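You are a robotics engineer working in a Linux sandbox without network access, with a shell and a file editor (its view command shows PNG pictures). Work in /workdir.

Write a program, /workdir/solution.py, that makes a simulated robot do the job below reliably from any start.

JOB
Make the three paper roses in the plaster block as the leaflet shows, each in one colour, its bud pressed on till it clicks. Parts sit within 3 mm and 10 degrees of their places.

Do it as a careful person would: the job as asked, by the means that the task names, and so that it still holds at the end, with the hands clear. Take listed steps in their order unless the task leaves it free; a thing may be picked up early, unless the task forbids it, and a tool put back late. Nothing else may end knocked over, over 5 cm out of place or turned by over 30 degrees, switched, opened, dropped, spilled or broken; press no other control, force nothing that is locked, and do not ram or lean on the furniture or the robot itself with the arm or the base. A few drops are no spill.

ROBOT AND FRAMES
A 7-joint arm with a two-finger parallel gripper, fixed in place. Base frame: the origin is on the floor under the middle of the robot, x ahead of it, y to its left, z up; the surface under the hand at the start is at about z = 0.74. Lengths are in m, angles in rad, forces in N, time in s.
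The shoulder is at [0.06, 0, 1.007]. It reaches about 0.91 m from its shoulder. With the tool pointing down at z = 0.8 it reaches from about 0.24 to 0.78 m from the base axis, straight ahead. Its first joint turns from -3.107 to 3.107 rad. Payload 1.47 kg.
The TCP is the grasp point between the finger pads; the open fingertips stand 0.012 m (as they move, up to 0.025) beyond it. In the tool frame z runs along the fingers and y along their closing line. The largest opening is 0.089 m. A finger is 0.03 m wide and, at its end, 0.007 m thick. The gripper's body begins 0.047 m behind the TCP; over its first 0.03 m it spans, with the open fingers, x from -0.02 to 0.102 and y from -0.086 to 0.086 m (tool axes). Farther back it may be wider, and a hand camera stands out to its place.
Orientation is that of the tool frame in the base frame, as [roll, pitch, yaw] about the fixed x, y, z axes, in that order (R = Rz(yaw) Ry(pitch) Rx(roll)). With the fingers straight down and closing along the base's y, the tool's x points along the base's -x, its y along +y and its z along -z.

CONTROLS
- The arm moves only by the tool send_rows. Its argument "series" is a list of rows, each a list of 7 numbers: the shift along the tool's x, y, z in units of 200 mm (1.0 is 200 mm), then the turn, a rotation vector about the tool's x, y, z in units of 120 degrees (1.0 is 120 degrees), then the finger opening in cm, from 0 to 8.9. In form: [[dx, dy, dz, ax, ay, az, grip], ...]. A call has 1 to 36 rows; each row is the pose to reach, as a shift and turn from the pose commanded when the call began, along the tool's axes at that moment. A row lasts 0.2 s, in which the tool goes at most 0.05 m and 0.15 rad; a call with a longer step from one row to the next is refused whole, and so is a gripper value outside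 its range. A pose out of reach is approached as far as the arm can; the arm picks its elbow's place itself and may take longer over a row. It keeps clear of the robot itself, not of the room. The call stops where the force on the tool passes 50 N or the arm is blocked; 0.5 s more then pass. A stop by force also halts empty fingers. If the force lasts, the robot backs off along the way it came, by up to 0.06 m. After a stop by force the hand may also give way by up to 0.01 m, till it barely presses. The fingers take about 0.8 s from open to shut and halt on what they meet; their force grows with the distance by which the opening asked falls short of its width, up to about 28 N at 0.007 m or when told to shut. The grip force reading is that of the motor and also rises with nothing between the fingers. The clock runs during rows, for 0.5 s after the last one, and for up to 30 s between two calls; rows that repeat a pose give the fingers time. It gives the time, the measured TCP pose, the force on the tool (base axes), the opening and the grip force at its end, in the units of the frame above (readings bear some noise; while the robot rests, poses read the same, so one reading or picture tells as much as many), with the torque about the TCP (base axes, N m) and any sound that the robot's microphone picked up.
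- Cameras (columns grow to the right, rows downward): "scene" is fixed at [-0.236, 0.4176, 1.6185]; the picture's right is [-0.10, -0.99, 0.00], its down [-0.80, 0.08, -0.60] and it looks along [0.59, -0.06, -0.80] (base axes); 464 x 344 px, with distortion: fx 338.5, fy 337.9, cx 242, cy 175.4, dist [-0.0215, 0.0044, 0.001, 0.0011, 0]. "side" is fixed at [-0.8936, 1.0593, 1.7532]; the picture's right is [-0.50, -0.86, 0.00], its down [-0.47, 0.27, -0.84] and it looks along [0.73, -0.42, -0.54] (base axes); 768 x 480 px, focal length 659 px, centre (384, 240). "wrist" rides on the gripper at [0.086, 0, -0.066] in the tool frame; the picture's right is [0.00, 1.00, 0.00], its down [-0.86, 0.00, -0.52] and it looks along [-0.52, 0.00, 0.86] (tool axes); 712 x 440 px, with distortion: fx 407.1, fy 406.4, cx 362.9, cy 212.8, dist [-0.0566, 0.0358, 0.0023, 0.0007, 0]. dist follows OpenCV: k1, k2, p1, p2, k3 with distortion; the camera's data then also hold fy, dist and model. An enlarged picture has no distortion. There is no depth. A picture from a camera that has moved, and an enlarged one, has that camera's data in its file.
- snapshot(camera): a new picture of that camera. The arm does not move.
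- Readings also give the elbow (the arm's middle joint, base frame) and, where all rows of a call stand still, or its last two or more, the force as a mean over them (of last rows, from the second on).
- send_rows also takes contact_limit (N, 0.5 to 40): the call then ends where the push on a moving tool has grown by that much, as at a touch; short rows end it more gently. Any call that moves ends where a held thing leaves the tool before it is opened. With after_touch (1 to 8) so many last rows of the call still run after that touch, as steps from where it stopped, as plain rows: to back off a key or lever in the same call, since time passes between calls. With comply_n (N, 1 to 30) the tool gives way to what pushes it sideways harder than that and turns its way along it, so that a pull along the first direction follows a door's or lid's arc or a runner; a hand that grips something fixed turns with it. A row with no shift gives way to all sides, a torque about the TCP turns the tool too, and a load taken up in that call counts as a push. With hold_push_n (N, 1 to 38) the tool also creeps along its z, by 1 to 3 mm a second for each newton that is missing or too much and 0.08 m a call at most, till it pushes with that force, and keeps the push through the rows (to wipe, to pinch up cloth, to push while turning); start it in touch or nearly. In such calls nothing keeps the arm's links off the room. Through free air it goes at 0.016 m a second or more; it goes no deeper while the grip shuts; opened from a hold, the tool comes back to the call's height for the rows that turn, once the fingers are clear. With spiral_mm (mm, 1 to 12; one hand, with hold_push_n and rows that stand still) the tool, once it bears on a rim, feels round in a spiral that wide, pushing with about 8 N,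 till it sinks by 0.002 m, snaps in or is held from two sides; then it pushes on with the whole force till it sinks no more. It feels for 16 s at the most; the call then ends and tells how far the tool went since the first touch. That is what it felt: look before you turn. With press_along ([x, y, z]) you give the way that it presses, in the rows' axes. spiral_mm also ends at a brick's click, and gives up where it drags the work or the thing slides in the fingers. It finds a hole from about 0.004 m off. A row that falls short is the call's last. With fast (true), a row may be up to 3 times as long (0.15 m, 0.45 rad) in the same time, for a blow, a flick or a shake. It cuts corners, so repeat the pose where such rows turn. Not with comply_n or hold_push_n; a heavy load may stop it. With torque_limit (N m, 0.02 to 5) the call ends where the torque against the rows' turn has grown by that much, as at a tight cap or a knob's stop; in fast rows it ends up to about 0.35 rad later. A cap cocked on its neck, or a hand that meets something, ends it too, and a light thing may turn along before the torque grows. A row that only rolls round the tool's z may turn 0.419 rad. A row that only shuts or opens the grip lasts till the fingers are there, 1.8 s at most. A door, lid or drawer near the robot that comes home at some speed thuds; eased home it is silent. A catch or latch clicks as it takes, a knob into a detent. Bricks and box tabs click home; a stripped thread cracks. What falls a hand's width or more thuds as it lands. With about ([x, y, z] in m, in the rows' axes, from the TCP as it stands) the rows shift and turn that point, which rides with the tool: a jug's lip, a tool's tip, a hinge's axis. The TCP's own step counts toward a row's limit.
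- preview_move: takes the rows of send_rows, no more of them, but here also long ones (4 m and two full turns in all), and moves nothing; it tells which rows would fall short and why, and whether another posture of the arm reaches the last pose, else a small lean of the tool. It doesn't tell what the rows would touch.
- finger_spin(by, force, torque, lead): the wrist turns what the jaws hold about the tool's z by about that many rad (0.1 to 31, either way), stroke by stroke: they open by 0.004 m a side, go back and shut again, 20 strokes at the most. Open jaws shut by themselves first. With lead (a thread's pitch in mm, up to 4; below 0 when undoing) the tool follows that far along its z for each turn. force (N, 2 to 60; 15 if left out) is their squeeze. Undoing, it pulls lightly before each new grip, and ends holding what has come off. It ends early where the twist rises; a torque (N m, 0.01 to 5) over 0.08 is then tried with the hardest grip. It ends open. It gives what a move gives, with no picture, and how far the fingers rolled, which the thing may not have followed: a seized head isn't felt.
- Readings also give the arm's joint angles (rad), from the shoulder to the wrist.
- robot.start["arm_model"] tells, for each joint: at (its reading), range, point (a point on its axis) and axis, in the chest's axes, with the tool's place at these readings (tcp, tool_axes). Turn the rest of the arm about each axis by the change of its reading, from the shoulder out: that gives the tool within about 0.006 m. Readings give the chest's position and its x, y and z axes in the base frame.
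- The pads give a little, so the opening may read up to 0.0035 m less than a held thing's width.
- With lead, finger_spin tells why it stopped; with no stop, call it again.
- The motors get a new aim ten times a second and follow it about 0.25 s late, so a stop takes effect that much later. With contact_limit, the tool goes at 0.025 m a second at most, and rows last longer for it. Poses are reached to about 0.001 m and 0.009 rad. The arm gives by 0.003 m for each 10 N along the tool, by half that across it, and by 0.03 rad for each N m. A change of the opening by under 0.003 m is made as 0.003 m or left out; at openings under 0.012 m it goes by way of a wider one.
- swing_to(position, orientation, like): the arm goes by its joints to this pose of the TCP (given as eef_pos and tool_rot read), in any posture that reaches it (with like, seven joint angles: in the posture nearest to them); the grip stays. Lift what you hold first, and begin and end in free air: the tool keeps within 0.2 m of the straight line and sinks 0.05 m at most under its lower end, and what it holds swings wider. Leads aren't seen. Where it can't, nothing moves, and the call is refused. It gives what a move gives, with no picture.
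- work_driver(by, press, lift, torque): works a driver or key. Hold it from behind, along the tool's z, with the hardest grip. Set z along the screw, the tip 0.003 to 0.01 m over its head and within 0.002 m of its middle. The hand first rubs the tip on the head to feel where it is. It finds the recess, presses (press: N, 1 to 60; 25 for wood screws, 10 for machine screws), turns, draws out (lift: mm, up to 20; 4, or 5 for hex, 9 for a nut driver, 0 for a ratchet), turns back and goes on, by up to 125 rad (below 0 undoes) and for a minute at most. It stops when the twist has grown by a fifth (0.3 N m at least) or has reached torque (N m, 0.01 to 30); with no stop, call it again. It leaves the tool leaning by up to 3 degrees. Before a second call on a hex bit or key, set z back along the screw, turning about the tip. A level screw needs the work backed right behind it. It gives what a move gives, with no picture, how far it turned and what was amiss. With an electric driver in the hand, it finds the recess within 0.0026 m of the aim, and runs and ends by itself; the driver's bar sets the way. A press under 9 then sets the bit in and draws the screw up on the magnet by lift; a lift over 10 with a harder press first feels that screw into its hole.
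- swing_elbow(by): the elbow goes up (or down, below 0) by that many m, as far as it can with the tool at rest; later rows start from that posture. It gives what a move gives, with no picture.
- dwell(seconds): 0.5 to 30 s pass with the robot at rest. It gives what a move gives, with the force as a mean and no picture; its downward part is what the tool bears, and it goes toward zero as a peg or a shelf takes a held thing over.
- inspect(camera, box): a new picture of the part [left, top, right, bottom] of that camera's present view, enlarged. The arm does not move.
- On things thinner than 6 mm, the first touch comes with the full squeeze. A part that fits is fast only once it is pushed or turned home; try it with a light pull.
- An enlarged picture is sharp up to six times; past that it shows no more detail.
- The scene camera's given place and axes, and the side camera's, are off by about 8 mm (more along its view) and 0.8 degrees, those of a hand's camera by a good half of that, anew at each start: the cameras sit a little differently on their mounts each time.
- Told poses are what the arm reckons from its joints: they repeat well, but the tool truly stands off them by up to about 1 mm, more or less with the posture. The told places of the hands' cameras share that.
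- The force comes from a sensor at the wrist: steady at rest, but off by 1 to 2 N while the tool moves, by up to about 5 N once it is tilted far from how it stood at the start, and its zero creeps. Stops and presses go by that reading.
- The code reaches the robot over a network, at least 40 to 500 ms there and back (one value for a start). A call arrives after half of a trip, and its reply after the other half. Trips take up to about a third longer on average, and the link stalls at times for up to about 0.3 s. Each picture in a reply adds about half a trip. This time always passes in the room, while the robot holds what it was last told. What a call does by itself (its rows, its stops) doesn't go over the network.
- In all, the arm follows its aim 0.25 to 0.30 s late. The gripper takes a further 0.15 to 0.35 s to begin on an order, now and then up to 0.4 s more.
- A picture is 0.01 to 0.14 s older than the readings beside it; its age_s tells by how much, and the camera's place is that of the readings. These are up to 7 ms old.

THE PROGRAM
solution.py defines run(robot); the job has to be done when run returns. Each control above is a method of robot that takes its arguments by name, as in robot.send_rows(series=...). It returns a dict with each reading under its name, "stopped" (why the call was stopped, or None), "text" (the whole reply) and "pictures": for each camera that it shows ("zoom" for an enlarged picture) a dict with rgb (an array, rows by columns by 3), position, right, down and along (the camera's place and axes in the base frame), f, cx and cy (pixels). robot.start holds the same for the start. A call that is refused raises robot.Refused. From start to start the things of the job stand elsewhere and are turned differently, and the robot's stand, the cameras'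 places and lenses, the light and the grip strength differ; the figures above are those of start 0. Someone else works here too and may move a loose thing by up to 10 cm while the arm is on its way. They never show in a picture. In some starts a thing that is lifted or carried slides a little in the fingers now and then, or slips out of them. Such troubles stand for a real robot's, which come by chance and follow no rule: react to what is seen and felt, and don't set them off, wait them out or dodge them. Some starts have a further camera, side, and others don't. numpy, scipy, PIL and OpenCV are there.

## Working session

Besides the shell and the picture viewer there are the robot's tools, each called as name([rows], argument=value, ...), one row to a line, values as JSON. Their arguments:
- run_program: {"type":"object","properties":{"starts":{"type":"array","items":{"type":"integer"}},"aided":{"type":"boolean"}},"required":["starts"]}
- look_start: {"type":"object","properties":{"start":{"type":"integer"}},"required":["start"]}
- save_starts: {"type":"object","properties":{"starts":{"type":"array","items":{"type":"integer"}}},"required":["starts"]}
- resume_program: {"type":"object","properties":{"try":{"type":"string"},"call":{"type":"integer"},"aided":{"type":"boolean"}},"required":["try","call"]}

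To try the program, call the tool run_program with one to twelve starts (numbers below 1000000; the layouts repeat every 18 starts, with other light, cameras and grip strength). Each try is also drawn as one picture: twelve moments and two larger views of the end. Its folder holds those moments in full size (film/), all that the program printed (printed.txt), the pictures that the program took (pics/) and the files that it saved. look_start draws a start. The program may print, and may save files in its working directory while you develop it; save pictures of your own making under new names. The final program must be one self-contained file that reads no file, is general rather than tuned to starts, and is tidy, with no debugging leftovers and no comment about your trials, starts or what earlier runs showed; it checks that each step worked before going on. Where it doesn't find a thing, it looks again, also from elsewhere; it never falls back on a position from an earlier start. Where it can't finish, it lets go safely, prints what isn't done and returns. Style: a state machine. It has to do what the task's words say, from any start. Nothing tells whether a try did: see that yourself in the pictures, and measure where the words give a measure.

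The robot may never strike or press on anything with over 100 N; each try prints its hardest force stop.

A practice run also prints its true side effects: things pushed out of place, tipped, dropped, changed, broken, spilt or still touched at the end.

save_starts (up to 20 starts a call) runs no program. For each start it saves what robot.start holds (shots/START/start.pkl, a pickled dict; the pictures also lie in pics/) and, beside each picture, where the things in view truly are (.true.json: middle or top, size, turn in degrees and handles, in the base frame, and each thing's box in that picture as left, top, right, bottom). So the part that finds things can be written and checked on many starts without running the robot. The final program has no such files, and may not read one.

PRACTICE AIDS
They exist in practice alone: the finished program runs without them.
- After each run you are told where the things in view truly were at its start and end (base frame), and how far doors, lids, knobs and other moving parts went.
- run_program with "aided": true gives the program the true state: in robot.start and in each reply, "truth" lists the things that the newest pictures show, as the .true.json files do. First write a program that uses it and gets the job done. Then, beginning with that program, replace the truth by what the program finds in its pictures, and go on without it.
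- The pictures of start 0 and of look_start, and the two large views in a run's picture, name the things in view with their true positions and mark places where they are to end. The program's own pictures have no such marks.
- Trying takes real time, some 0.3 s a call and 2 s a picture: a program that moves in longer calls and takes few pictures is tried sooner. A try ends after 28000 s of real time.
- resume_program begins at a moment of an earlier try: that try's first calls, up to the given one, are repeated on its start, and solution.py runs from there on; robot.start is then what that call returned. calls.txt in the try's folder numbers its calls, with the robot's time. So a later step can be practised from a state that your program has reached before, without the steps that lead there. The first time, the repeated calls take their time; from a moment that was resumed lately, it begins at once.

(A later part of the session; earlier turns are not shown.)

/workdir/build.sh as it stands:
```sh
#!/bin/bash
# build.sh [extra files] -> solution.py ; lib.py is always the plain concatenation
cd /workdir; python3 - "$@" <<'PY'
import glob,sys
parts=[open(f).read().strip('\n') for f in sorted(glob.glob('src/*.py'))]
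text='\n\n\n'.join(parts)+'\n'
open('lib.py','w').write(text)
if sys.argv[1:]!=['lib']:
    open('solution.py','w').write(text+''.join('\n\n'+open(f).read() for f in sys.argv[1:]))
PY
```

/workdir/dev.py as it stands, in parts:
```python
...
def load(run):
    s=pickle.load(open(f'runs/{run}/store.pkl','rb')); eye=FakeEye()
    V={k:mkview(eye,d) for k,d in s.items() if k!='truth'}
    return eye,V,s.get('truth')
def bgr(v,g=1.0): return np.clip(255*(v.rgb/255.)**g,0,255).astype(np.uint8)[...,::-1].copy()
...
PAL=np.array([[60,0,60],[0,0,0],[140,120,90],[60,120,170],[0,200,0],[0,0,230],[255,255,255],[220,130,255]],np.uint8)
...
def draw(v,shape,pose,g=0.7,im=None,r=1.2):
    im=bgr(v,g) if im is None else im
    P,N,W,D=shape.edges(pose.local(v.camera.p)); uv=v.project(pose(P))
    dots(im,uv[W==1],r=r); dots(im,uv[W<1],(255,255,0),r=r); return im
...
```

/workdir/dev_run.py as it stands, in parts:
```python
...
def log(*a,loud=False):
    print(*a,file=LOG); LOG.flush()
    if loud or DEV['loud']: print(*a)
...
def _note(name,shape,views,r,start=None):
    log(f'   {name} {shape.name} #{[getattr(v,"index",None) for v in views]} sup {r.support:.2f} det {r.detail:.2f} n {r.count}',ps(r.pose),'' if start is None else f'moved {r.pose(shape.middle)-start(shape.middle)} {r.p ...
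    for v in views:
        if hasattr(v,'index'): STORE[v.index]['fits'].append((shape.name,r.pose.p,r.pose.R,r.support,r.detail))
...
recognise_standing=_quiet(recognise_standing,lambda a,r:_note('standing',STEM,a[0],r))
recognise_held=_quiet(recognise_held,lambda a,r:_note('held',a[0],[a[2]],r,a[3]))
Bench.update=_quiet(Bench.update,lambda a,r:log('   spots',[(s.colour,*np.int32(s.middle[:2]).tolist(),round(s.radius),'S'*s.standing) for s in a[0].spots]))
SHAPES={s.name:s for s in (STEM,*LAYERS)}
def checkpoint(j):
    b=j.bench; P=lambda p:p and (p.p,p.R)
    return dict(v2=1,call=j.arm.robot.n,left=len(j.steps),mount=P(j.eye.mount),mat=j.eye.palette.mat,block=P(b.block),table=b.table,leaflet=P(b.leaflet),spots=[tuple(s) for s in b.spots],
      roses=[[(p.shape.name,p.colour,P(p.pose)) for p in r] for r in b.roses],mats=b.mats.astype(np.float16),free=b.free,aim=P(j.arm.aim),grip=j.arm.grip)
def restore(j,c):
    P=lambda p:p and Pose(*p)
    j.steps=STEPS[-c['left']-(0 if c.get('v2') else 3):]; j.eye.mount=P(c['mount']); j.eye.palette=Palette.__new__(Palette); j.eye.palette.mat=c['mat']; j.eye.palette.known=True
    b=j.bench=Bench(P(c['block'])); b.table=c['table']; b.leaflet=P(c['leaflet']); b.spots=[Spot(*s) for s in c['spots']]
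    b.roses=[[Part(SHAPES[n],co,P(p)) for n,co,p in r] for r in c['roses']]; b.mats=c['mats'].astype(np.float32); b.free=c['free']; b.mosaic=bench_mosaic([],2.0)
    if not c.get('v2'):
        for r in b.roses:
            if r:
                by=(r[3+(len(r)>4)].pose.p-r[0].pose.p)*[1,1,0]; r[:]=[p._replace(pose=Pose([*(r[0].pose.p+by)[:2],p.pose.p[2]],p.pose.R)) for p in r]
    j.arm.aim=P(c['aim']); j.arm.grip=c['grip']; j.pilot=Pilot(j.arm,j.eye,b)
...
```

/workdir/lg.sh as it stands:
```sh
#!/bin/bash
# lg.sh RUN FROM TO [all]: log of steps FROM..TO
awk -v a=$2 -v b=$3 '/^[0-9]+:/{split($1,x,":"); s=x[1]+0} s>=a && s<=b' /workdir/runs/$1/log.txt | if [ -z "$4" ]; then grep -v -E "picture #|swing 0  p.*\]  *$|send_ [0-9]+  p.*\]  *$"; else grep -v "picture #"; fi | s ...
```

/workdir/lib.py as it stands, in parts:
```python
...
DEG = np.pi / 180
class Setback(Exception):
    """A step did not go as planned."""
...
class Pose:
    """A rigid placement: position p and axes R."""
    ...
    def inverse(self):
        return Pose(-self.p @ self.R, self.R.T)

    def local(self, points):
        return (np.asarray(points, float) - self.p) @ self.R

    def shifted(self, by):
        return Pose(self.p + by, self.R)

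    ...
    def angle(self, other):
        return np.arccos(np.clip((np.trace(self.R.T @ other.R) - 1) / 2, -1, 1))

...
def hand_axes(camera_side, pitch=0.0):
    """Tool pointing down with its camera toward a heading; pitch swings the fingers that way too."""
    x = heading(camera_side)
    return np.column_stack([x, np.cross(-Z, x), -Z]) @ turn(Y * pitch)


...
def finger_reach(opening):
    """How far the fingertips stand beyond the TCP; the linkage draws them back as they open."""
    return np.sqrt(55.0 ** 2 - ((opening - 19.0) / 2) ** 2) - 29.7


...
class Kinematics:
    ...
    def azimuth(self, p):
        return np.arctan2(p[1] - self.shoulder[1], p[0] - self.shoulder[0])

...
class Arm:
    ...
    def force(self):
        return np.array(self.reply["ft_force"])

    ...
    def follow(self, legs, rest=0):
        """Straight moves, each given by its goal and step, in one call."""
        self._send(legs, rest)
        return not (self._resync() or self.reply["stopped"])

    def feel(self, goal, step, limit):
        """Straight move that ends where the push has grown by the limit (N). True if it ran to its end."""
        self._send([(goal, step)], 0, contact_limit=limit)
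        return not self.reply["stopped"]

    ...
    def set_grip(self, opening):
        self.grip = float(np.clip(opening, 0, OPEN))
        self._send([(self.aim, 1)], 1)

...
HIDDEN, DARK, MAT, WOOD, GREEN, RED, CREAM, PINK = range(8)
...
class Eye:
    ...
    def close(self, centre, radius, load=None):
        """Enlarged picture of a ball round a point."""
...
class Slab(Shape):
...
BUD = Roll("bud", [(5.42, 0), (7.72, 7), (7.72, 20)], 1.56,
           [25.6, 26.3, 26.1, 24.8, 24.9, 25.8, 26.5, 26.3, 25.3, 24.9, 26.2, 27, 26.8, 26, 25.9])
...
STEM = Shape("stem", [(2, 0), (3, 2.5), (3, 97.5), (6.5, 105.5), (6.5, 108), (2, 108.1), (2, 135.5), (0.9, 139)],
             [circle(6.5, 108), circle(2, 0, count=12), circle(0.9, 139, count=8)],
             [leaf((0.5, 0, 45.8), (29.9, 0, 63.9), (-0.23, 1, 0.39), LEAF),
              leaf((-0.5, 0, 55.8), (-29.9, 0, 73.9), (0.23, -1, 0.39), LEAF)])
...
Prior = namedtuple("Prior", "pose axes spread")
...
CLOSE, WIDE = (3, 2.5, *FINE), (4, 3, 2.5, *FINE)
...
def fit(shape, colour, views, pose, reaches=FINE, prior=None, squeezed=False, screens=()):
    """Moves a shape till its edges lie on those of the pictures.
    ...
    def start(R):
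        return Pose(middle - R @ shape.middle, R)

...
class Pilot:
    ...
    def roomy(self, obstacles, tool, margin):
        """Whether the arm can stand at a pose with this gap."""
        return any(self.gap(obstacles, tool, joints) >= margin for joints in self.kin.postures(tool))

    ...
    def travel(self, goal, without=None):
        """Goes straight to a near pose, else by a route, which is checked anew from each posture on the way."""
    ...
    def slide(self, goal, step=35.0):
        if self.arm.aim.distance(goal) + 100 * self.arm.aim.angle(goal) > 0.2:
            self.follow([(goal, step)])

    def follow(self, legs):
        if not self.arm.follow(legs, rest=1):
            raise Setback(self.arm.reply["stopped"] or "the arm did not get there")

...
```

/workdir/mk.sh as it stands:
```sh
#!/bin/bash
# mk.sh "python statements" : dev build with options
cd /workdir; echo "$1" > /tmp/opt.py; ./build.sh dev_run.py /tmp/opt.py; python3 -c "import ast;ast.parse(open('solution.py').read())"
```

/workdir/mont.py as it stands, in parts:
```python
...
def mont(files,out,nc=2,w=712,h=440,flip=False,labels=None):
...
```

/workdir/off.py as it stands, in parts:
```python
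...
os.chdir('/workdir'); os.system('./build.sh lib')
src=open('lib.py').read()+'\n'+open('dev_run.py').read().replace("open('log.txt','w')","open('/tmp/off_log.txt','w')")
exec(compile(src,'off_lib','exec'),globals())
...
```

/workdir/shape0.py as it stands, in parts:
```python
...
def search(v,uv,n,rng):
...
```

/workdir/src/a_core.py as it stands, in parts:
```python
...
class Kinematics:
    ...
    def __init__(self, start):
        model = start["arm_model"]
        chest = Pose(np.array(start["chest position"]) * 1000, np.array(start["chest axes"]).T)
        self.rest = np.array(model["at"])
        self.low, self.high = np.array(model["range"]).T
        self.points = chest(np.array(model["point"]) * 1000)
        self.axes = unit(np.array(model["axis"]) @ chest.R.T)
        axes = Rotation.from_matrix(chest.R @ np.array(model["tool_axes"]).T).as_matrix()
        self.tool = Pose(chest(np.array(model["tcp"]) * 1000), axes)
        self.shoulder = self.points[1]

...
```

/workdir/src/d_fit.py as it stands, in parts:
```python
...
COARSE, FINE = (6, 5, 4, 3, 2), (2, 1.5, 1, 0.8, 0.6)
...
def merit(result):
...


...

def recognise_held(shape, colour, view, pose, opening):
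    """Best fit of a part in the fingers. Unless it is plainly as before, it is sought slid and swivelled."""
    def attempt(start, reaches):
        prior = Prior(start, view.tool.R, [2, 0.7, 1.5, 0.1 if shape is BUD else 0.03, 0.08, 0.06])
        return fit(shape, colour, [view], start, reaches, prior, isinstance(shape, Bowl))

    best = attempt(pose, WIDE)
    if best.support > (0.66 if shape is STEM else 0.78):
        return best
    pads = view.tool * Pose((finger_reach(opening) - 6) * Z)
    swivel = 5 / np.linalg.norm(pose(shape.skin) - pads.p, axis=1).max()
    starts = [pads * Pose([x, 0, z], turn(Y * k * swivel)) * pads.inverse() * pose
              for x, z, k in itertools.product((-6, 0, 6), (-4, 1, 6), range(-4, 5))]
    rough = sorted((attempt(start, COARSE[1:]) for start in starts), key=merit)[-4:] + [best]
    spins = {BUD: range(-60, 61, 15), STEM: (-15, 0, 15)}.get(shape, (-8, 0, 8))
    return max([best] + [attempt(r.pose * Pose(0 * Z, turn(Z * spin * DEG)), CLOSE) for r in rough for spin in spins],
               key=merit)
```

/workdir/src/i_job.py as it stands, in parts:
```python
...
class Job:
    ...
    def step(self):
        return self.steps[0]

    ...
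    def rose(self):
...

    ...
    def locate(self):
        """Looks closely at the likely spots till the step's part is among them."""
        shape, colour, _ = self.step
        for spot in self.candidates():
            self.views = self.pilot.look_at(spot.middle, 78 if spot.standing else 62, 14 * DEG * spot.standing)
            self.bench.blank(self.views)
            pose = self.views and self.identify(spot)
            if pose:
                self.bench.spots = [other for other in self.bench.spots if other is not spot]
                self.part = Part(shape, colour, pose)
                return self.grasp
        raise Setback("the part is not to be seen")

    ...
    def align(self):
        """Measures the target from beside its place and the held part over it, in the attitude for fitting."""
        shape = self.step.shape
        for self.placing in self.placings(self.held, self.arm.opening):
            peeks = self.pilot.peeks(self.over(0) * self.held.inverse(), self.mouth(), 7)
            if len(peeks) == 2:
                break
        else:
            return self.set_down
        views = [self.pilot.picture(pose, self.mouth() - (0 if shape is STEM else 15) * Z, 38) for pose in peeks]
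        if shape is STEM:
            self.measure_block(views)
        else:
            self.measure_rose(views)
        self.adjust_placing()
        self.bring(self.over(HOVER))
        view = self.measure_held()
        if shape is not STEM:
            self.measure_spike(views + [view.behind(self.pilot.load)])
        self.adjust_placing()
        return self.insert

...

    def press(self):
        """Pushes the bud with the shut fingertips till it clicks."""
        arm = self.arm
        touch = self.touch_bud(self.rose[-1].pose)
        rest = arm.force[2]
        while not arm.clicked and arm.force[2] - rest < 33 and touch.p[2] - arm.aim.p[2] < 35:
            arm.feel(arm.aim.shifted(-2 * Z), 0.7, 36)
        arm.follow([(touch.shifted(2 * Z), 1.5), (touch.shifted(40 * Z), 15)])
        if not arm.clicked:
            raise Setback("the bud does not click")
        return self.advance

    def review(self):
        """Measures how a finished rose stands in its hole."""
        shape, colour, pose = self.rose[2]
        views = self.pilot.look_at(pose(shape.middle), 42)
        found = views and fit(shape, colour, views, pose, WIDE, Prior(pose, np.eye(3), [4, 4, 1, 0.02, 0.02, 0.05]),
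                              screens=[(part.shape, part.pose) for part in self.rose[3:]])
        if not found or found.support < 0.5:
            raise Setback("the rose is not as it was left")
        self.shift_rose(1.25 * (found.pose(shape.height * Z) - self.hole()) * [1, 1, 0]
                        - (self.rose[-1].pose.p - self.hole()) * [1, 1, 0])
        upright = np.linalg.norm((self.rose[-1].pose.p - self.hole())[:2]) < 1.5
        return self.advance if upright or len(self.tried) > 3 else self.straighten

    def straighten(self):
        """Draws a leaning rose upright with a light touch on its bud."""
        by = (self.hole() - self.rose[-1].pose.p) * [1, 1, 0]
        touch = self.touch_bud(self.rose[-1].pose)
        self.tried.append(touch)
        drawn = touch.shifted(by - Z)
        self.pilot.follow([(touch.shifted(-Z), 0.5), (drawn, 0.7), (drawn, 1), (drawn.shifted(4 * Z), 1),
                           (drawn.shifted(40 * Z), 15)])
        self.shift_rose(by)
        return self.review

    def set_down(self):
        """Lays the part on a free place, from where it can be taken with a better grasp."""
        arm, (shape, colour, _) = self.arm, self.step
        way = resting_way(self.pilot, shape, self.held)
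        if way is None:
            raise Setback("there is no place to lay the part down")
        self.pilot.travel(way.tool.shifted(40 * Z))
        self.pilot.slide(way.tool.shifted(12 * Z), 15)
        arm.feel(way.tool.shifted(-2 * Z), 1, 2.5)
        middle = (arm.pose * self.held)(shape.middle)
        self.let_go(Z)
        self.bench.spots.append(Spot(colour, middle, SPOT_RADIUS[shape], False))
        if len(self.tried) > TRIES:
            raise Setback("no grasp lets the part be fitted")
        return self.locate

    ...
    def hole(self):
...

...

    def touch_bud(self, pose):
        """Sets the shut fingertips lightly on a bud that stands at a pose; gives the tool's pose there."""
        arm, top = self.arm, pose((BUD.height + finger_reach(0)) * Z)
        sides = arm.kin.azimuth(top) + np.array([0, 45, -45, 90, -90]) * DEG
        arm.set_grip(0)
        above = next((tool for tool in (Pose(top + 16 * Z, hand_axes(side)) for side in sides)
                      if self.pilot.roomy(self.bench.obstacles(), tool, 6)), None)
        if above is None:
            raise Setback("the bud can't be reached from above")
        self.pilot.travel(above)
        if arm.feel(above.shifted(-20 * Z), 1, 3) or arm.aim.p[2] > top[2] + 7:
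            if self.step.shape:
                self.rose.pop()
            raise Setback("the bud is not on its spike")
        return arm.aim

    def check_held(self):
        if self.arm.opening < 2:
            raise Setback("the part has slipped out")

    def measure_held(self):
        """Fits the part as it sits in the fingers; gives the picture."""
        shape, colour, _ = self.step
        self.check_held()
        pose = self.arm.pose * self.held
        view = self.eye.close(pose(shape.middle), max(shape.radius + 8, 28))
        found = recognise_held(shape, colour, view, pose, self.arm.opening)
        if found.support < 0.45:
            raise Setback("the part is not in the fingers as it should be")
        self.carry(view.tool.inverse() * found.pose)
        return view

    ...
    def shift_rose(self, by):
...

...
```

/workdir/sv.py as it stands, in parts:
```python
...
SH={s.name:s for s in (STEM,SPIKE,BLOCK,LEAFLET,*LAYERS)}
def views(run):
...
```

```bash
cd /workdir && cat > t_h.py <<'E'
from sv import *
V=views('021_start7'); v=V[3]
d=V[6].d['fits'][0]; held=V[6].tool.inverse()*Pose(d[1],d[2])
pose=v.tool*held
for co in (PINK,None):
    r=fit(BUD,co,[v],pose,WIDE,Prior(pose,v.tool.R,[2,.7,1.5,.1,.08,.06])); print(co,r.support,r.detail,r.pose.angle(pose)/DEG,r.pose.p-pose.p)
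mont([bgr(v),PAL[v.classes],draw(v,BUD,r.pose),bgr(V[10]),PAL[V[10].classes]],'v/a.png',3,500,320)
E
python3 t_h.py
```

```text
7 0.542437688342719 0.21555326997176996 1.267133645765881 [-0.22 -0.04 -0.49]
None 0.8013929212847177 0.6296522675408524 5.677547183384112 [-0.49 -0.03 -0.79]
```

View /workdir/v/a.png

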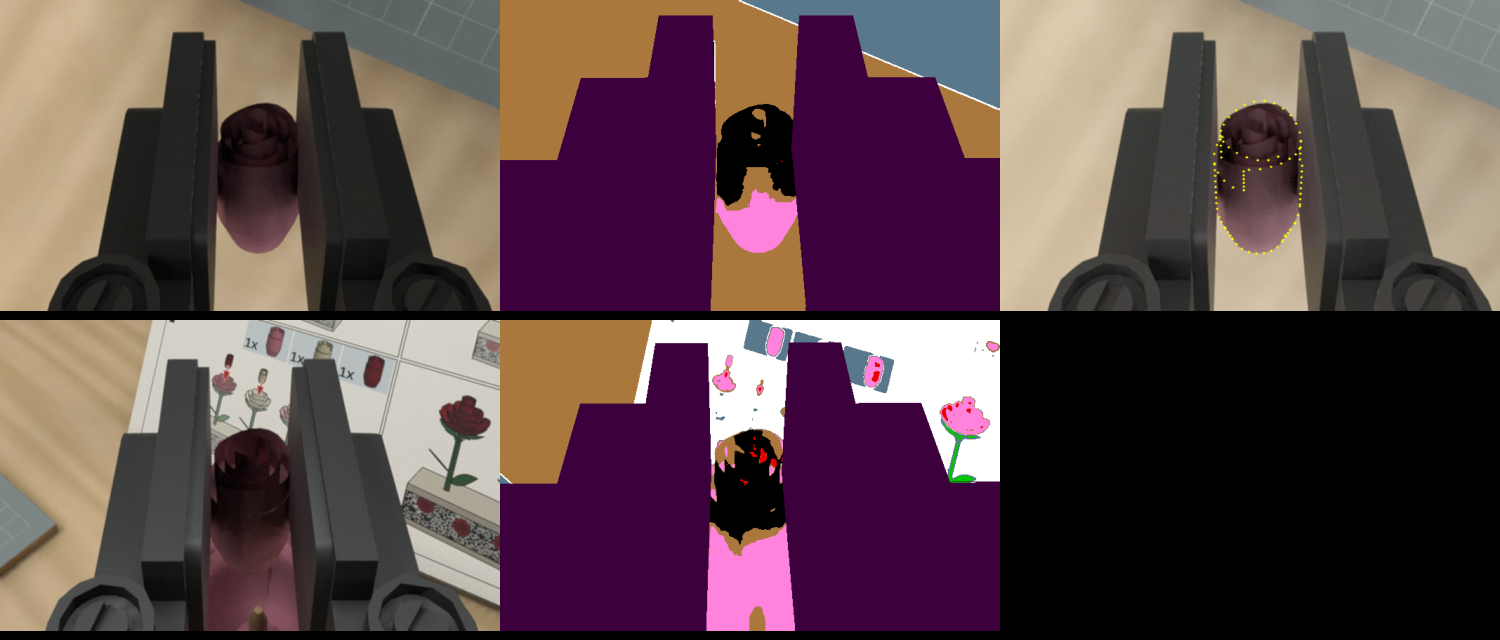

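```bash
cd /workdir && python3 - <<'E'
import re
p='src/d_fit.py'; s=open(p).read()
s=s.replace('''def recognise_held(shape, colour, view, pose, opening):
    """Best fit of a part in the fingers. Unless it is plainly as before, it is sought slid and swivelled."""
    def attempt(start, reaches):
        prior = Prior(start, view.tool.R, [2, 0.7, 1.5, 0.1 if shape is BUD else 0.03, 0.08, 0.06])
        return fit(shape, colour, [view], start, reaches, prior, isinstance(shape, Bowl))
''','''def recognise_held(shape, view, pose, opening):
    """Best fit of a part in the fingers. Unless it is plainly as before, it is sought slid and swivelled."""
    def attempt(start, reaches):
        prior = Prior(start, view.tool.R, [2, 0.7, 1.5, 0.1 if shape is BUD else 0.03, 0.08, 0.06])
        return fit(shape, None, [view], start, reaches, prior, isinstance(shape, Bowl))

    def likelihood(result):
        return merit(result) - 0.15 * np.linalg.norm(result.pose.axis - pose.axis)
''')
s=s.replace('''    rough = sorted((attempt(start, COARSE[1:]) for start in starts), key=merit)[-4:] + [best]''','''    rough = sorted((attempt(start, COARSE[1:]) for start in starts), key=likelihood)[-4:] + [best]''')
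s=s.replace('''for r in rough for spin in spins],
               key=merit)''','''for r in rough for spin in spins],
               key=likelihood)''')
open(p,'w').write(s)
p='src/i_job.py'; s=open(p).read()
s=s.replace("found = recognise_held(shape, colour, view, pose, self.arm.opening)","found = recognise_held(shape, view, pose, self.arm.opening)")
s=s.replace('''        shape, colour, _ = self.step
        self.check_held()
        pose = self.arm.pose * self.held''','''        shape = self.step.shape
        self.check_held()
        pose = self.arm.pose * self.held''')
open(p,'w').write(s)
p='dev_run.py'; s=open(p).read()
s=s.replace("_note('held',a[0],[a[2]],r,a[3])","_note('held',a[0],[a[1]],r,a[2])")
open(p,'w').write(s)
E
cat > t_h.py <<'E'
from sv import *
for run in ['012_start7','013_start7','014_start7','016_start7','018_start7','021_start7']:
  V=views(run)
  for i,v in enumerate(V):
    if len(v.screens)==6 and v.d['fits'] and v.d['state'].split(':')[1] in('grasp','align','insert','recover'):
        n,p,R,s,d=v.d['fits'][0]
        if n not in SH or n in('spike','block'): continue
        pose=Pose(p,R); sh=SH[n]
        if np.linalg.norm(v.tool.local(pose(sh.middle)))>(30 if sh is not STEM else 95): continue
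        r=fit(sh,None,[v],pose,WIDE,Prior(pose,v.tool.R,[2,.7,1.5,.1 if sh is BUD else .03,.08,.06]),isinstance(sh,Bowl))
        print(run[:3],i,n,'%.2f -> %.2f'%(s,r.support),'%.1f'%(r.pose.angle(pose)/DEG),(r.pose.p-pose.p)@v.tool.R)
E
python3 t_h.py
```

```text
012 3 medium ring 0.91 -> 0.94 0.1 [-0.01 -0.01  0.01]
012 8 medium ring 0.85 -> 0.91 0.1 [-0.1   0.01  0.1 ]
012 11 medium ring 0.73 -> 0.92 0.0 [ 0.02 -0.01 -0.01]
013 3 small ring 0.89 -> 0.88 0.1 [-0.06  0.06  0.05]
013 8 small ring 0.87 -> 0.89 0.2 [-0.04  0.05  0.04]
013 11 small ring 0.88 -> 0.90 0.1 [-0.04  0.01  0.04]
013 17 small ring 0.84 -> 0.91 0.2 [-0.22  0.04  0.22]
013 20 small ring 0.89 -> 0.90 0.0 [ 0.07  0.   -0.06]
013 26 small ring 0.76 -> 0.89 0.1 [-0.39  0.05  0.4 ]
013 29 small ring 0.78 -> 0.90 0.1 [-0.12  0.01  0.11]
013 35 bud 0.71 -> 0.91 13.2 [ 0.15  0.11 -0.02]
014 3 bud 0.70 -> 0.90 10.4 [ 0.31  0.1  -0.12]
016 3 bud 0.71 -> 0.92 7.5 [ 0.27  0.08 -0.06]
016 6 bud 0.75 -> 0.84 3.0 [ 0.22  0.09 -0.05]Traceback (most recent call last):
  File "/workdir/t_h.py", line 3, in <module>
    V=views(run)
  File "/workdir/sv.py", line 5, in views
    s=pickle.load(open(f'runs/{run}/store.pkl','rb')); eye=FakeEye(); eye.mount=Pose(*s['mount'])
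EOFError: Ran out of input
```

```bash
cd /workdir && ls -la runs/018_start7 runs/021_start7 | head -40; tail -5 runs/018_start7/printed.txt | cut -c1-300; df -h /workdir | tail -1; du -sh runs
```

```text
runs/018_start7:
total 5520
drwxr-xr-x  4 agent agent    4096 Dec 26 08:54 .
drwxr-xr-x 25 agent agent    4096 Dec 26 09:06 ..
-rw-r--r--  1 agent agent   17382 Jan  1  1970 calls.txt
-rw-r--r--  1 agent agent 4275595 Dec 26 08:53 ck.pkl
drwxr-xr-x  2 agent agent    4096 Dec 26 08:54 film
-rw-r--r--  1 agent agent 1129361 Jan  1  1970 film.png
-rw-r--r--  1 agent agent   13131 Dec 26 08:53 log.txt
drwxr-xr-x  2 agent agent    4096 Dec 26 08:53 pics
-rw-r--r--  1 agent agent    1109 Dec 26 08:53 printed.txt
-rw-r--r--  1 agent agent   97411 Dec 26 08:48 solution.py
-rw-r--r--  1 agent agent   88563 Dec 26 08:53 store.pkl

runs/021_start7:
total 14924
drwxr-xr-x  4 agent agent    4096 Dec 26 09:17 .
drwxr-xr-x 25 agent agent    4096 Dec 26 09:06 ..
-rw-r--r--  1 agent agent   19576 Jan  1  1970 calls.txt
-rw-r--r--  1 agent agent 8936728 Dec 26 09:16 ck.pkl
drwxr-xr-x  2 agent agent    4096 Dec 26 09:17 film
-rw-r--r--  1 agent agent 1203218 Jan  1  1970 film.png
-rw-r--r--  1 agent agent   17176 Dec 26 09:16 log.txt
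drwxr-xr-x  2 agent agent    4096 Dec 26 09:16 pics
-rw-r--r--  1 agent agent     213 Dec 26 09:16 printed.txt
-rw-r--r--  1 agent agent   99200 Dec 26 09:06 solution.py
-rw-r--r--  1 agent agent 4970686 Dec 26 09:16 store.pkl
  File "solution.py", line 1987, in run
    pickle.dump(dict(views=STORE,mount=(job.eye.mount.p,job.eye.mount.R),mat=job.eye.palette and job.eye.palette.mat),open('store.pkl','wb'))
    ~~~~~~~~~~~^^^^^^^^^^^^^^^^^^^^^^^^^^^^^^^^^^^^^^^^^^^^^^^^^^^^^^^^^^^^^^^^^^^^^^^^^^^^^^^^^^^^^^^^^^^^^^^^^^^^^^^^^^^^^^^^^^^^^^^^^^^^^^
AttributeError: Can't get local object 'Spy.__getattr__.<locals>.call'
/dev/vda        252G  2.1G   80G   3% /
565M	runs
```

```bash
cd /workdir && python3 - <<'E'
p='src/i_job.py'; s=open(p).read()
a=s.index('    def press(self):'); b=s.index('    def review(self):')
s=s[:a]+'''    def press(self):
        """Pushes the bud with the shut fingertips till it clicks, steering against the arm's sideways give."""
        arm, pose = self.arm, self.rose[-1].pose
        arm.set_grip(0)
        top = self.go_over(pose(BUD.height * Z), arm.kin.azimuth(pose.p))
        if arm.feel(top.shifted(-4 * Z), 1, 3) or arm.aim.p[2] > top.p[2] + 7:
            self.rose.pop()
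            raise Setback("the bud is not on its spike")
        touch, rest, way = arm.pose, arm.force[2], [arm.aim]
        while not arm.clicked and arm.force[2] - rest < 33 and len(way) < 18:
            arm.feel(arm.aim.shifted(0.7 * (touch.p - arm.pose.p) * [1, 1, 0] - 2 * Z), 0.7, 36)
            way.append(arm.aim)
        arm.follow([(pose, 2) for pose in way[::-1]] + [(way[0].shifted(3 * Z), 1.5), (way[0].shifted(40 * Z), 15)])
        if not arm.clicked:
            raise Setback("the bud does not click")
        return self.advance

'''+s[b:]
a=s.index('    def straighten(self):'); b=s.index('    def set_down(self):')
s=s[:a]+'''    def straighten(self):
        """Brings a leaning rose upright by nearly shutting the fingers round its bud."""
        arm, bud = self.arm, self.rose[-1].pose
        by = (self.hole() - bud.p) * [1, 1, 0]
        arm.set_grip(36)
        top = self.go_over(bud(BUD.height * Z) + by, np.arctan2(by[0], -by[1]))
        self.tried.append(top)
        if not arm.feel(top.shifted(-7.5 * Z), 1.5, 3):
            raise Setback("the fingers met something beside the bud")
        arm.set_grip(16.5)
        self.eye.close(bud(BUD.height * Z), 40)
        arm.set_grip(30)
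        self.eye.close(bud(BUD.height * Z), 40)
        self.pilot.slide(top.shifted(40 * Z), 12)
        self.shift_rose(by)
        return self.review

'''+s[b:]
a=s.index('    def touch_bud(self, pose):'); b=s.index('    def check_held(self):')
s=s[:a]+'''    def go_over(self, point, side):
        """Goes over a point, fingers down and closing about across a heading; gives the pose with the tips at it."""
        obstacles = self.bench.obstacles()
        for change in np.array([0, 180, 25, -155, -25, 155, 50, -130, -50, 130, 90, -90]) * DEG:
            tool = Pose(point + finger_reach(self.arm.opening) * Z, hand_axes(side + change))
            if self.pilot.roomy(obstacles, tool.shifted(14 * Z), 6):
                self.pilot.travel(tool.shifted(14 * Z))
                return tool
        raise Setback("the bud can't be reached from above")

'''+s[b:]
open(p,'w').write(s)
p='dev_run.py'; s=open(p).read()
s=s.replace("mats=b.mats.astype(np.float16),free=b.free,","mats=_z(b.mats.astype(np.float16)),free=_z(b.free),")
s=s.replace("b.mats=c['mats'].astype(np.float32); b.free=c['free']","b.mats=_u(c['mats']).astype(np.float32); b.free=_u(c['free'])")
s=s.replace("def checkpoint(j):","import zlib\n_ZC={}\ndef _z(a):\n    b=zlib.compress(pickle.dumps(a)); return _ZC.setdefault(b,b)\ndef _u(b): return pickle.loads(zlib.decompress(b)) if isinstance(b,bytes) else b\ndef checkpoint(j):")
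open(p,'w').write(s)
E
./mk.sh "DEV['resume']=('018_start7',17); TRIES=2"
```

```text
(no output)
```

resume_program(try="018_start7", call=748)

```text
start 7: the program ran to its end; ended at 1218 s after 111 calls; force stops 0; side effects: none; picture: runs/022_start7/film.png
truly, at the start (base frame, m): plaster block middle [0.365, 0.428, 0.765], turned -157.0 degrees; rose stem middle [0.143, 0.729, 0.815], turned -44.0 degrees; green calyx middle [0.142, 0.598, 0.763], turned -44.0 degrees; red large petal ring middle [0.218, 0.516, 0.758], turned 133.0 degrees; red medium petal ring middle [0.579, 0.166, 0.757], turned -61.0 degrees; red small petal ring middle [0.13, 0.39, 0.752], turned -80.0 degrees; rose stem middle [0.273, 0.604, 0.815], turned -44.0 degrees; green calyx middle [0.141, 0.467, 0.763], turned -44.0 degrees; cream large petal ring middle [0.208, 0.666, 0.767], turned -44.0 degrees; cream medium petal ring middle [0.448, 0.127, 0.756], turned 171.0 degrees; cream small petal ring middle [0.587, 0.369, 0.756], turned 143.0 degrees; rose stem middle [0.595, 0.304, 0.815], turned -41.0 degrees; green calyx middle [0.731, 0.186, 0.763], turned -41.0 degrees; pink large petal ring middle [0.532, 0.232, 0.767], turned -41.0 degrees; pink medium petal ring middle [0.153, 0.807, 0.753], turned 141.0 degrees; pink small petal ring middle [0.646, 0.079, 0.756], turned -33.0 degrees
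truly, at the end (base frame, m): plaster block middle [0.365, 0.428, 0.765], turned -157.0 degrees; rose stem middle [0.439, 0.459, 0.824], turned 23.0 degrees; green calyx middle [0.29, 0.397, 0.868], turned 83.0 degrees; red large petal ring middle [0.291, 0.397, 0.877], turned 53.0 degrees; red medium petal ring middle [0.291, 0.397, 0.883], turned -96.0 degrees; red small petal ring middle [0.291, 0.397, 0.888], turned -127.0 degrees; rose stem middle [0.364, 0.428, 0.824], turned 23.0 degrees; green calyx middle [0.364, 0.428, 0.868], turned 143.0 degrees; cream large petal ring middle [0.365, 0.428, 0.877], turned -68.0 degrees; cream medium petal ring middle [0.365, 0.428, 0.883], turned -97.0 degrees; cream small petal ring middle [0.365, 0.428, 0.888], turned 170.0 degrees; rose stem middle [0.291, 0.397, 0.824], turned 23.0 degrees; green calyx middle [0.439, 0.46, 0.868], turned 84.0 degrees; pink large petal ring middle [0.439, 0.46, 0.877], turned -67.0 degrees; pink medium petal ring middle [0.439, 0.46, 0.883], turned 23.0 degrees; pink small petal ring middle [0.439, 0.46, 0.888], turned -6.0 degrees
SETBACK 17:press bud call 774: there is no free way
The three roses are made.
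END left 0 calls 859 pictures 36 t 1218 real 237 cpu 6
```

```bash
cd /workdir && ./lg.sh 022_start7 17 20 | cut -c1-200 | head -90; python3 sv.py 022_start7 straighten review
```

```text
17:locate bud 2 call 748 t 0 real 0
 recognise bud #[0, 1] sup 0.70 det 0.67 n 174 [466.6 268.84 744.67] tilt 69.6 spin 126.9 
17:grasp bud 2 call 752 t 1077 real 8
 choose_grasp (0.5s) cost 0.0 open 28 in part: [16.49 11.78 28. ] tilt 90.0 spin 35.5 tool [484.89 263.05 773.42] tilt 159.6 spin 162.4
 fit bud #[2] sup 0.77 det 0.73 n 91 [466.12 268.89 745.41] tilt 70.1 spin 128.4 moved [-0.39 0.19 0.64] 1.4deg
 757 send_ 9 {'contact_limit': 4} p [485.1 263.5 774.1] w 28.1 F [-1. 0. 0.8] 
 held bud #[3] sup 0.89 det 0.65 n 62 [465.2 269.11 801.64] tilt 69.7 spin 122.8 moved [-0.16 0.29 1.3 ] 4.8deg
 measure_held (0.0s) held [-28.37 -0.03 18.75] axis [1. 0.02 0. ]
17:align bud 2 call 760 t 1090 real 24
 762 swing 0 p [571.8 394.5 889.3] w 15.7 F [-2.4 1.7 0.5] q [ 0.29 0.53 0.15 2.05 -0.96 -0.45 0.85] want [ 0.32 0.53 0.11 2.04 -0.99 -0.45 0.89] [571.52 394.42 889.09]
 763 swing 0 p [479. 353.8 928. ] w 15.7 F [-3.1 1.5 0.5] q [-1. 1.85 1.4 2.29 -0.48 0.32 -1.41] want [ 0.23 0.93 0. 1.81 -1.4 -1.5 0.38] [479.38 353.59 927.55]
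 fit small ring #[4, 5] sup 0.84 det 0.13 n 262 [439.36 460.47 878.46] tilt 1.1 spin 53.5 moved [ 0.3 -0.52 0.82] 0.7deg
 bring (0.0s) err [ 0.21 0. -0.1 ] part err [ 0.14 -0.03 -0.12] at [439.26 460.29 914.36] seat [439.13 460.33 888.48] cost 3.1 x [-0.02 -0. 1. ] z [-0.04 1. 0. ]
 held bud #[6] sup 0.88 det 0.62 n 62 [439.28 460.07 914.78] tilt 0.4 spin -127.5 moved [-0.02 -0.32 0.42] 0.9deg
 measure_held (0.0s) held [-27.97 -0.01 18.49] axis [ 1. 0.01 -0. ]
 fit spike #[4, 5, 6] sup 0.90 det 0.00 n 72 [439.79 461.3 755.9 ] tilt 0.1 spin 22.9 moved [0.5 0.87 0.42] 0.0deg
17:insert bud 2 call 768 t 1102 real 45
 bring (0.0s) err [-0.21 -0.01 -0.14] part err [-0.08 0.13 -0.04] at [439.53 461.33 897.86] seat [439.63 461.21 889.9 ] cost 3.6 x [-0.01 0. 1. ] z [-0.06 1. -0. ]
 770 send_ 9 {'contact_limit': 5} p [439.9 442.9 916.5] w 15.7 F [-3.4 1.4 0.8] 
 771 send_ 2 {'contact_limit': 5} p [438.8 441.5 917.4] w 15.7 F [-3.3 1.5 0.5] 
17:release bud 2 call 771 t 1107 real 59
17:press bud 2 call 773 t 1110 real 64
SETBACK 17:press bud call 774: there is no free way
17:recover bud 2 call 774 t 1112 real 65
17:survey bud 2 call 776 t 1115 real 68
 778 swing 0 p [ 635.2 -175.7 868.5] w 9.9 F [-2. 1. 0.5] q [-1.24 0.85 0.95 1.65 0.07 0.95 -1.36] want [-1.25 0.86 0.96 1.65 0.05 0.95 -1.34] [ 636.07 -172.63 868.15]
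 779 swing 0 p [ 67.5 -564.6 1103.3] w 9.9 F [-1.2 0.1 0.7] q [-1.75 0.41 0.02 1.14 0.38 1.69 -1.8 ] want [-1.73 0.41 -0. 1.14 0.39 1.69 -1.81] [ 65.84 -564.96 1103.5 ]
 fit block #[18, 19, 17, 20] sup 0.64 det 0.40 n 459 [363.96 428.75 789.24] tilt 0.0 spin 23.1 moved [-0.3 0.49 0.02] 0.0deg
 fit block #[18, 19, 17, 20] sup 0.64 det 0.39 n 459 [363.94 428.74 789.24] tilt 0.0 spin 23.1 moved [3.94 0.74 0.02] 3.1deg
 spots [(6, 662, -218, 19, ''), (6, 654, -174, 6, ''), (6, 680, -246, 6, '')]
17:press bud 2 call 809 t 1149 real 117
 811 swing 0 p [ 228.5 558.8 1027.2] w 0.0 F [-1.2 -1.1 -0.1] q [ 0.82 0.52 0.55 1.24 -0.07 1.52 -0.76] want [ 0.83 0.52 0.54 1.24 -0.06 1.52 -0.76] [ 227.79 559.14 1027.84]
 812 swing 0 p [ 437.9 459.3 1024.5] w 0.0 F [-1. -1. 0.5] q [ 0.86 0.42 0.03 1.32 -0.01 1.4 0.01] want [ 0.88 0.42 -0. 1.32 -0. 1.4 0. ] [ 437.64 459.48 1023.85]
 814 send_ 18 {'contact_limit': 3} p [438.1 460. 936.2] w 0.0 F [-1. -0.7 1.3] STOP 17 
 815 send_ 3 {'contact_limit': 36} p [437.6 460. 935.9] w 0.0 F [-1.4 -0.9 3.8] 
 816 send_ 3 {'contact_limit': 36} p [438.5 460.2 935.8] w 0.0 F [-1.4 -0.7 5.9] 
 817 send_ 3 {'contact_limit': 36} p [438.8 460.4 935.7] w 0.0 F [-1.4 -1. 8.1] 
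 818 send_ 3 {'contact_limit': 36} p [438.2 460.5 935.9] w 0.0 F [-1.5 -0.8 10.5] 
 819 send_ 3 {'contact_limit': 36} p [438.5 460.3 935.8] w 0.0 F [-1.3 -0.8 11.7] 
 820 send_ 3 {'contact_limit': 36} p [438.6 460.5 935.7] w 0.0 F [-1.3 -0.9 13.9] 
 821 send_ 3 {'contact_limit': 36} p [437.6 461. 934.6] w 0.0 F [-1.6 -0.7 15.1] ['heard: snap']
18:review None 0 call 822 t 1174 real 179
 fit large ring #[22, 23] sup 0.89 det 0.00 n 177 [290.26 397.04 867.71] tilt 0.2 spin 53.2 moved [-1.01 -1.05 -0.14] 0.2deg
19:review None 1 call 826 t 1178 real 185
 fit large ring #[24, 25] sup 0.62 det 0.00 n 174 [368.61 425.87 866.23] tilt 1.5 spin 52.4 moved [ 4.22 -2.23 0.84] 1.4deg
19:straighten None 1 call 830 t 1181 real 191
 833 send_ 15 {'contact_limit': 3} p [364.3 428.5 925.6] w 36.0 F [-1. -0.8 0.4] 
19:review None 1 call 838 t 1193 real 204
 fit large ring #[28, 29] sup 0.59 det 0.00 n 179 [364.05 427.89 866.01] tilt 0.7 spin 52.1 moved [-0.51 -0.51 0.62] 1.5deg
20:review None 2 call 842 t 1197 real 209
 fit large ring #[30, 31] sup 0.89 det 0.00 n 168 [435.05 458.78 868.42] tilt 1.0 spin 53.7 moved [-2.99 -0.9 -0.75] 1.4deg
20:straighten None 2 call 846 t 1200 real 214
 848 swing 0 p [ 437.9 459.3 1024.3] w 36.0 F [-1. -0.9 -0.2] q [ 0.84 0.42 0.06 1.33 -0.02 1.39 -0.99] want [ 0.88 0.42 -0. 1.32 -0. 1.4 -1.01] [ 437.87 459.61 1024.02]
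 850 send_ 15 {'contact_limit': 3} p [438.3 459.6 928.2] w 36.0 F [-1.2 -0.9 0. ] 
20:review None 2 call 855 t 1214 real 231
 856 swing 0 p [ 355.5 441.8 1030.5] w 29.9 F [-1.7 0.3 0.6] q [ 0.92 -0.17 0.08 2.25 -0.1 0.52 0.18] want [ 0.99 -0.17 0. 2.25 -0.12 0.52 0.2 ] [ 355.62 441.84 1030.61]
 fit large ring #[34, 35] sup 0.89 det 0.00 n 180 [438.1 460.1 868.32] tilt 0.2 spin 53.5 moved [-0. 0.36 -0.84] 0.6deg
```

```bash
cd /workdir && python3 - <<'E'
import re,glob,numpy as np,pickle
np.set_printoptions(precision=2,suppress=True,linewidth=200)
for f in sorted(glob.glob('runs/*/log.txt')):
    for l in open(f):
        m=re.search(r'q \[(.*?)\] want \[(.*?)\]',l)
        if m:
            q,w=[np.array(x.split(),float) for x in m.groups()]
            if w[5]<0.3 or abs(q-w).max()>0.25: print(f[5:8],l.split()[0],q,w)
        if 'REFUSED' in l: print(f[5:8],l.strip()[:260])
s=pickle.load(open('shots/0/start.pkl','rb')); print(np.array(s['arm_model']['range']).T); print(np.array(s['arm_model']['point']),s['arm_model']['at'])
E
```

```text
012 REFUSED 508 swing_to it found no way there; nothing moved
018 REFUSED 763 swing_to it found no way there; nothing moved
022 762 [ 0.29  0.53  0.15  2.05 -0.96 -0.45  0.85] [ 0.32  0.53  0.11  2.04 -0.99 -0.45  0.89]
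022 763 [-1.    1.85  1.4   2.29 -0.48  0.32 -1.41] [ 0.23  0.93  0.    1.81 -1.4  -1.5   0.38]
[[-3.05 -2.02 -3.05 -0.05 -3.05 -1.66 -3.05]
 [ 3.05  2.06  3.05  3.16  3.05  3.11  3.05]]
[[ 0.06  0.    0.  ]
 [ 0.06  0.    0.  ]
 [ 0.05 -0.19  0.22]
 [ 0.09 -0.17  0.24]
 [ 0.37  0.04  0.28]
 [ 0.37  0.04  0.28]
 [ 0.42  0.1   0.19]] [1.52489, -0.72414, -0.92415, 2.13681, -0.55885, 1.50639, -2.35619]
```

```bash
cd /workdir && python3 - <<'E'
p='src/i_job.py'; s=open(p).read()
s=s.replace('''        self.eye.close(bud(BUD.height * Z), 40)
        arm.set_grip(30)
        self.eye.close(bud(BUD.height * Z), 40)
''','''        arm.set_grip(30)
''')
open(p,'w').write(s)
p='src/a_core.py'; s=open(p).read()
s=s.replace('''        self.low, self.high = np.array(model["range"]).T
''','''        self.low, self.high = np.array(model["range"]).T
        self.low[5] = -1.05  # bent further this way, the hand comes too near the forearm
''')
open(p,'w').write(s)
E
./mk.sh "TRIES=6"
```

```text
(no output)
```

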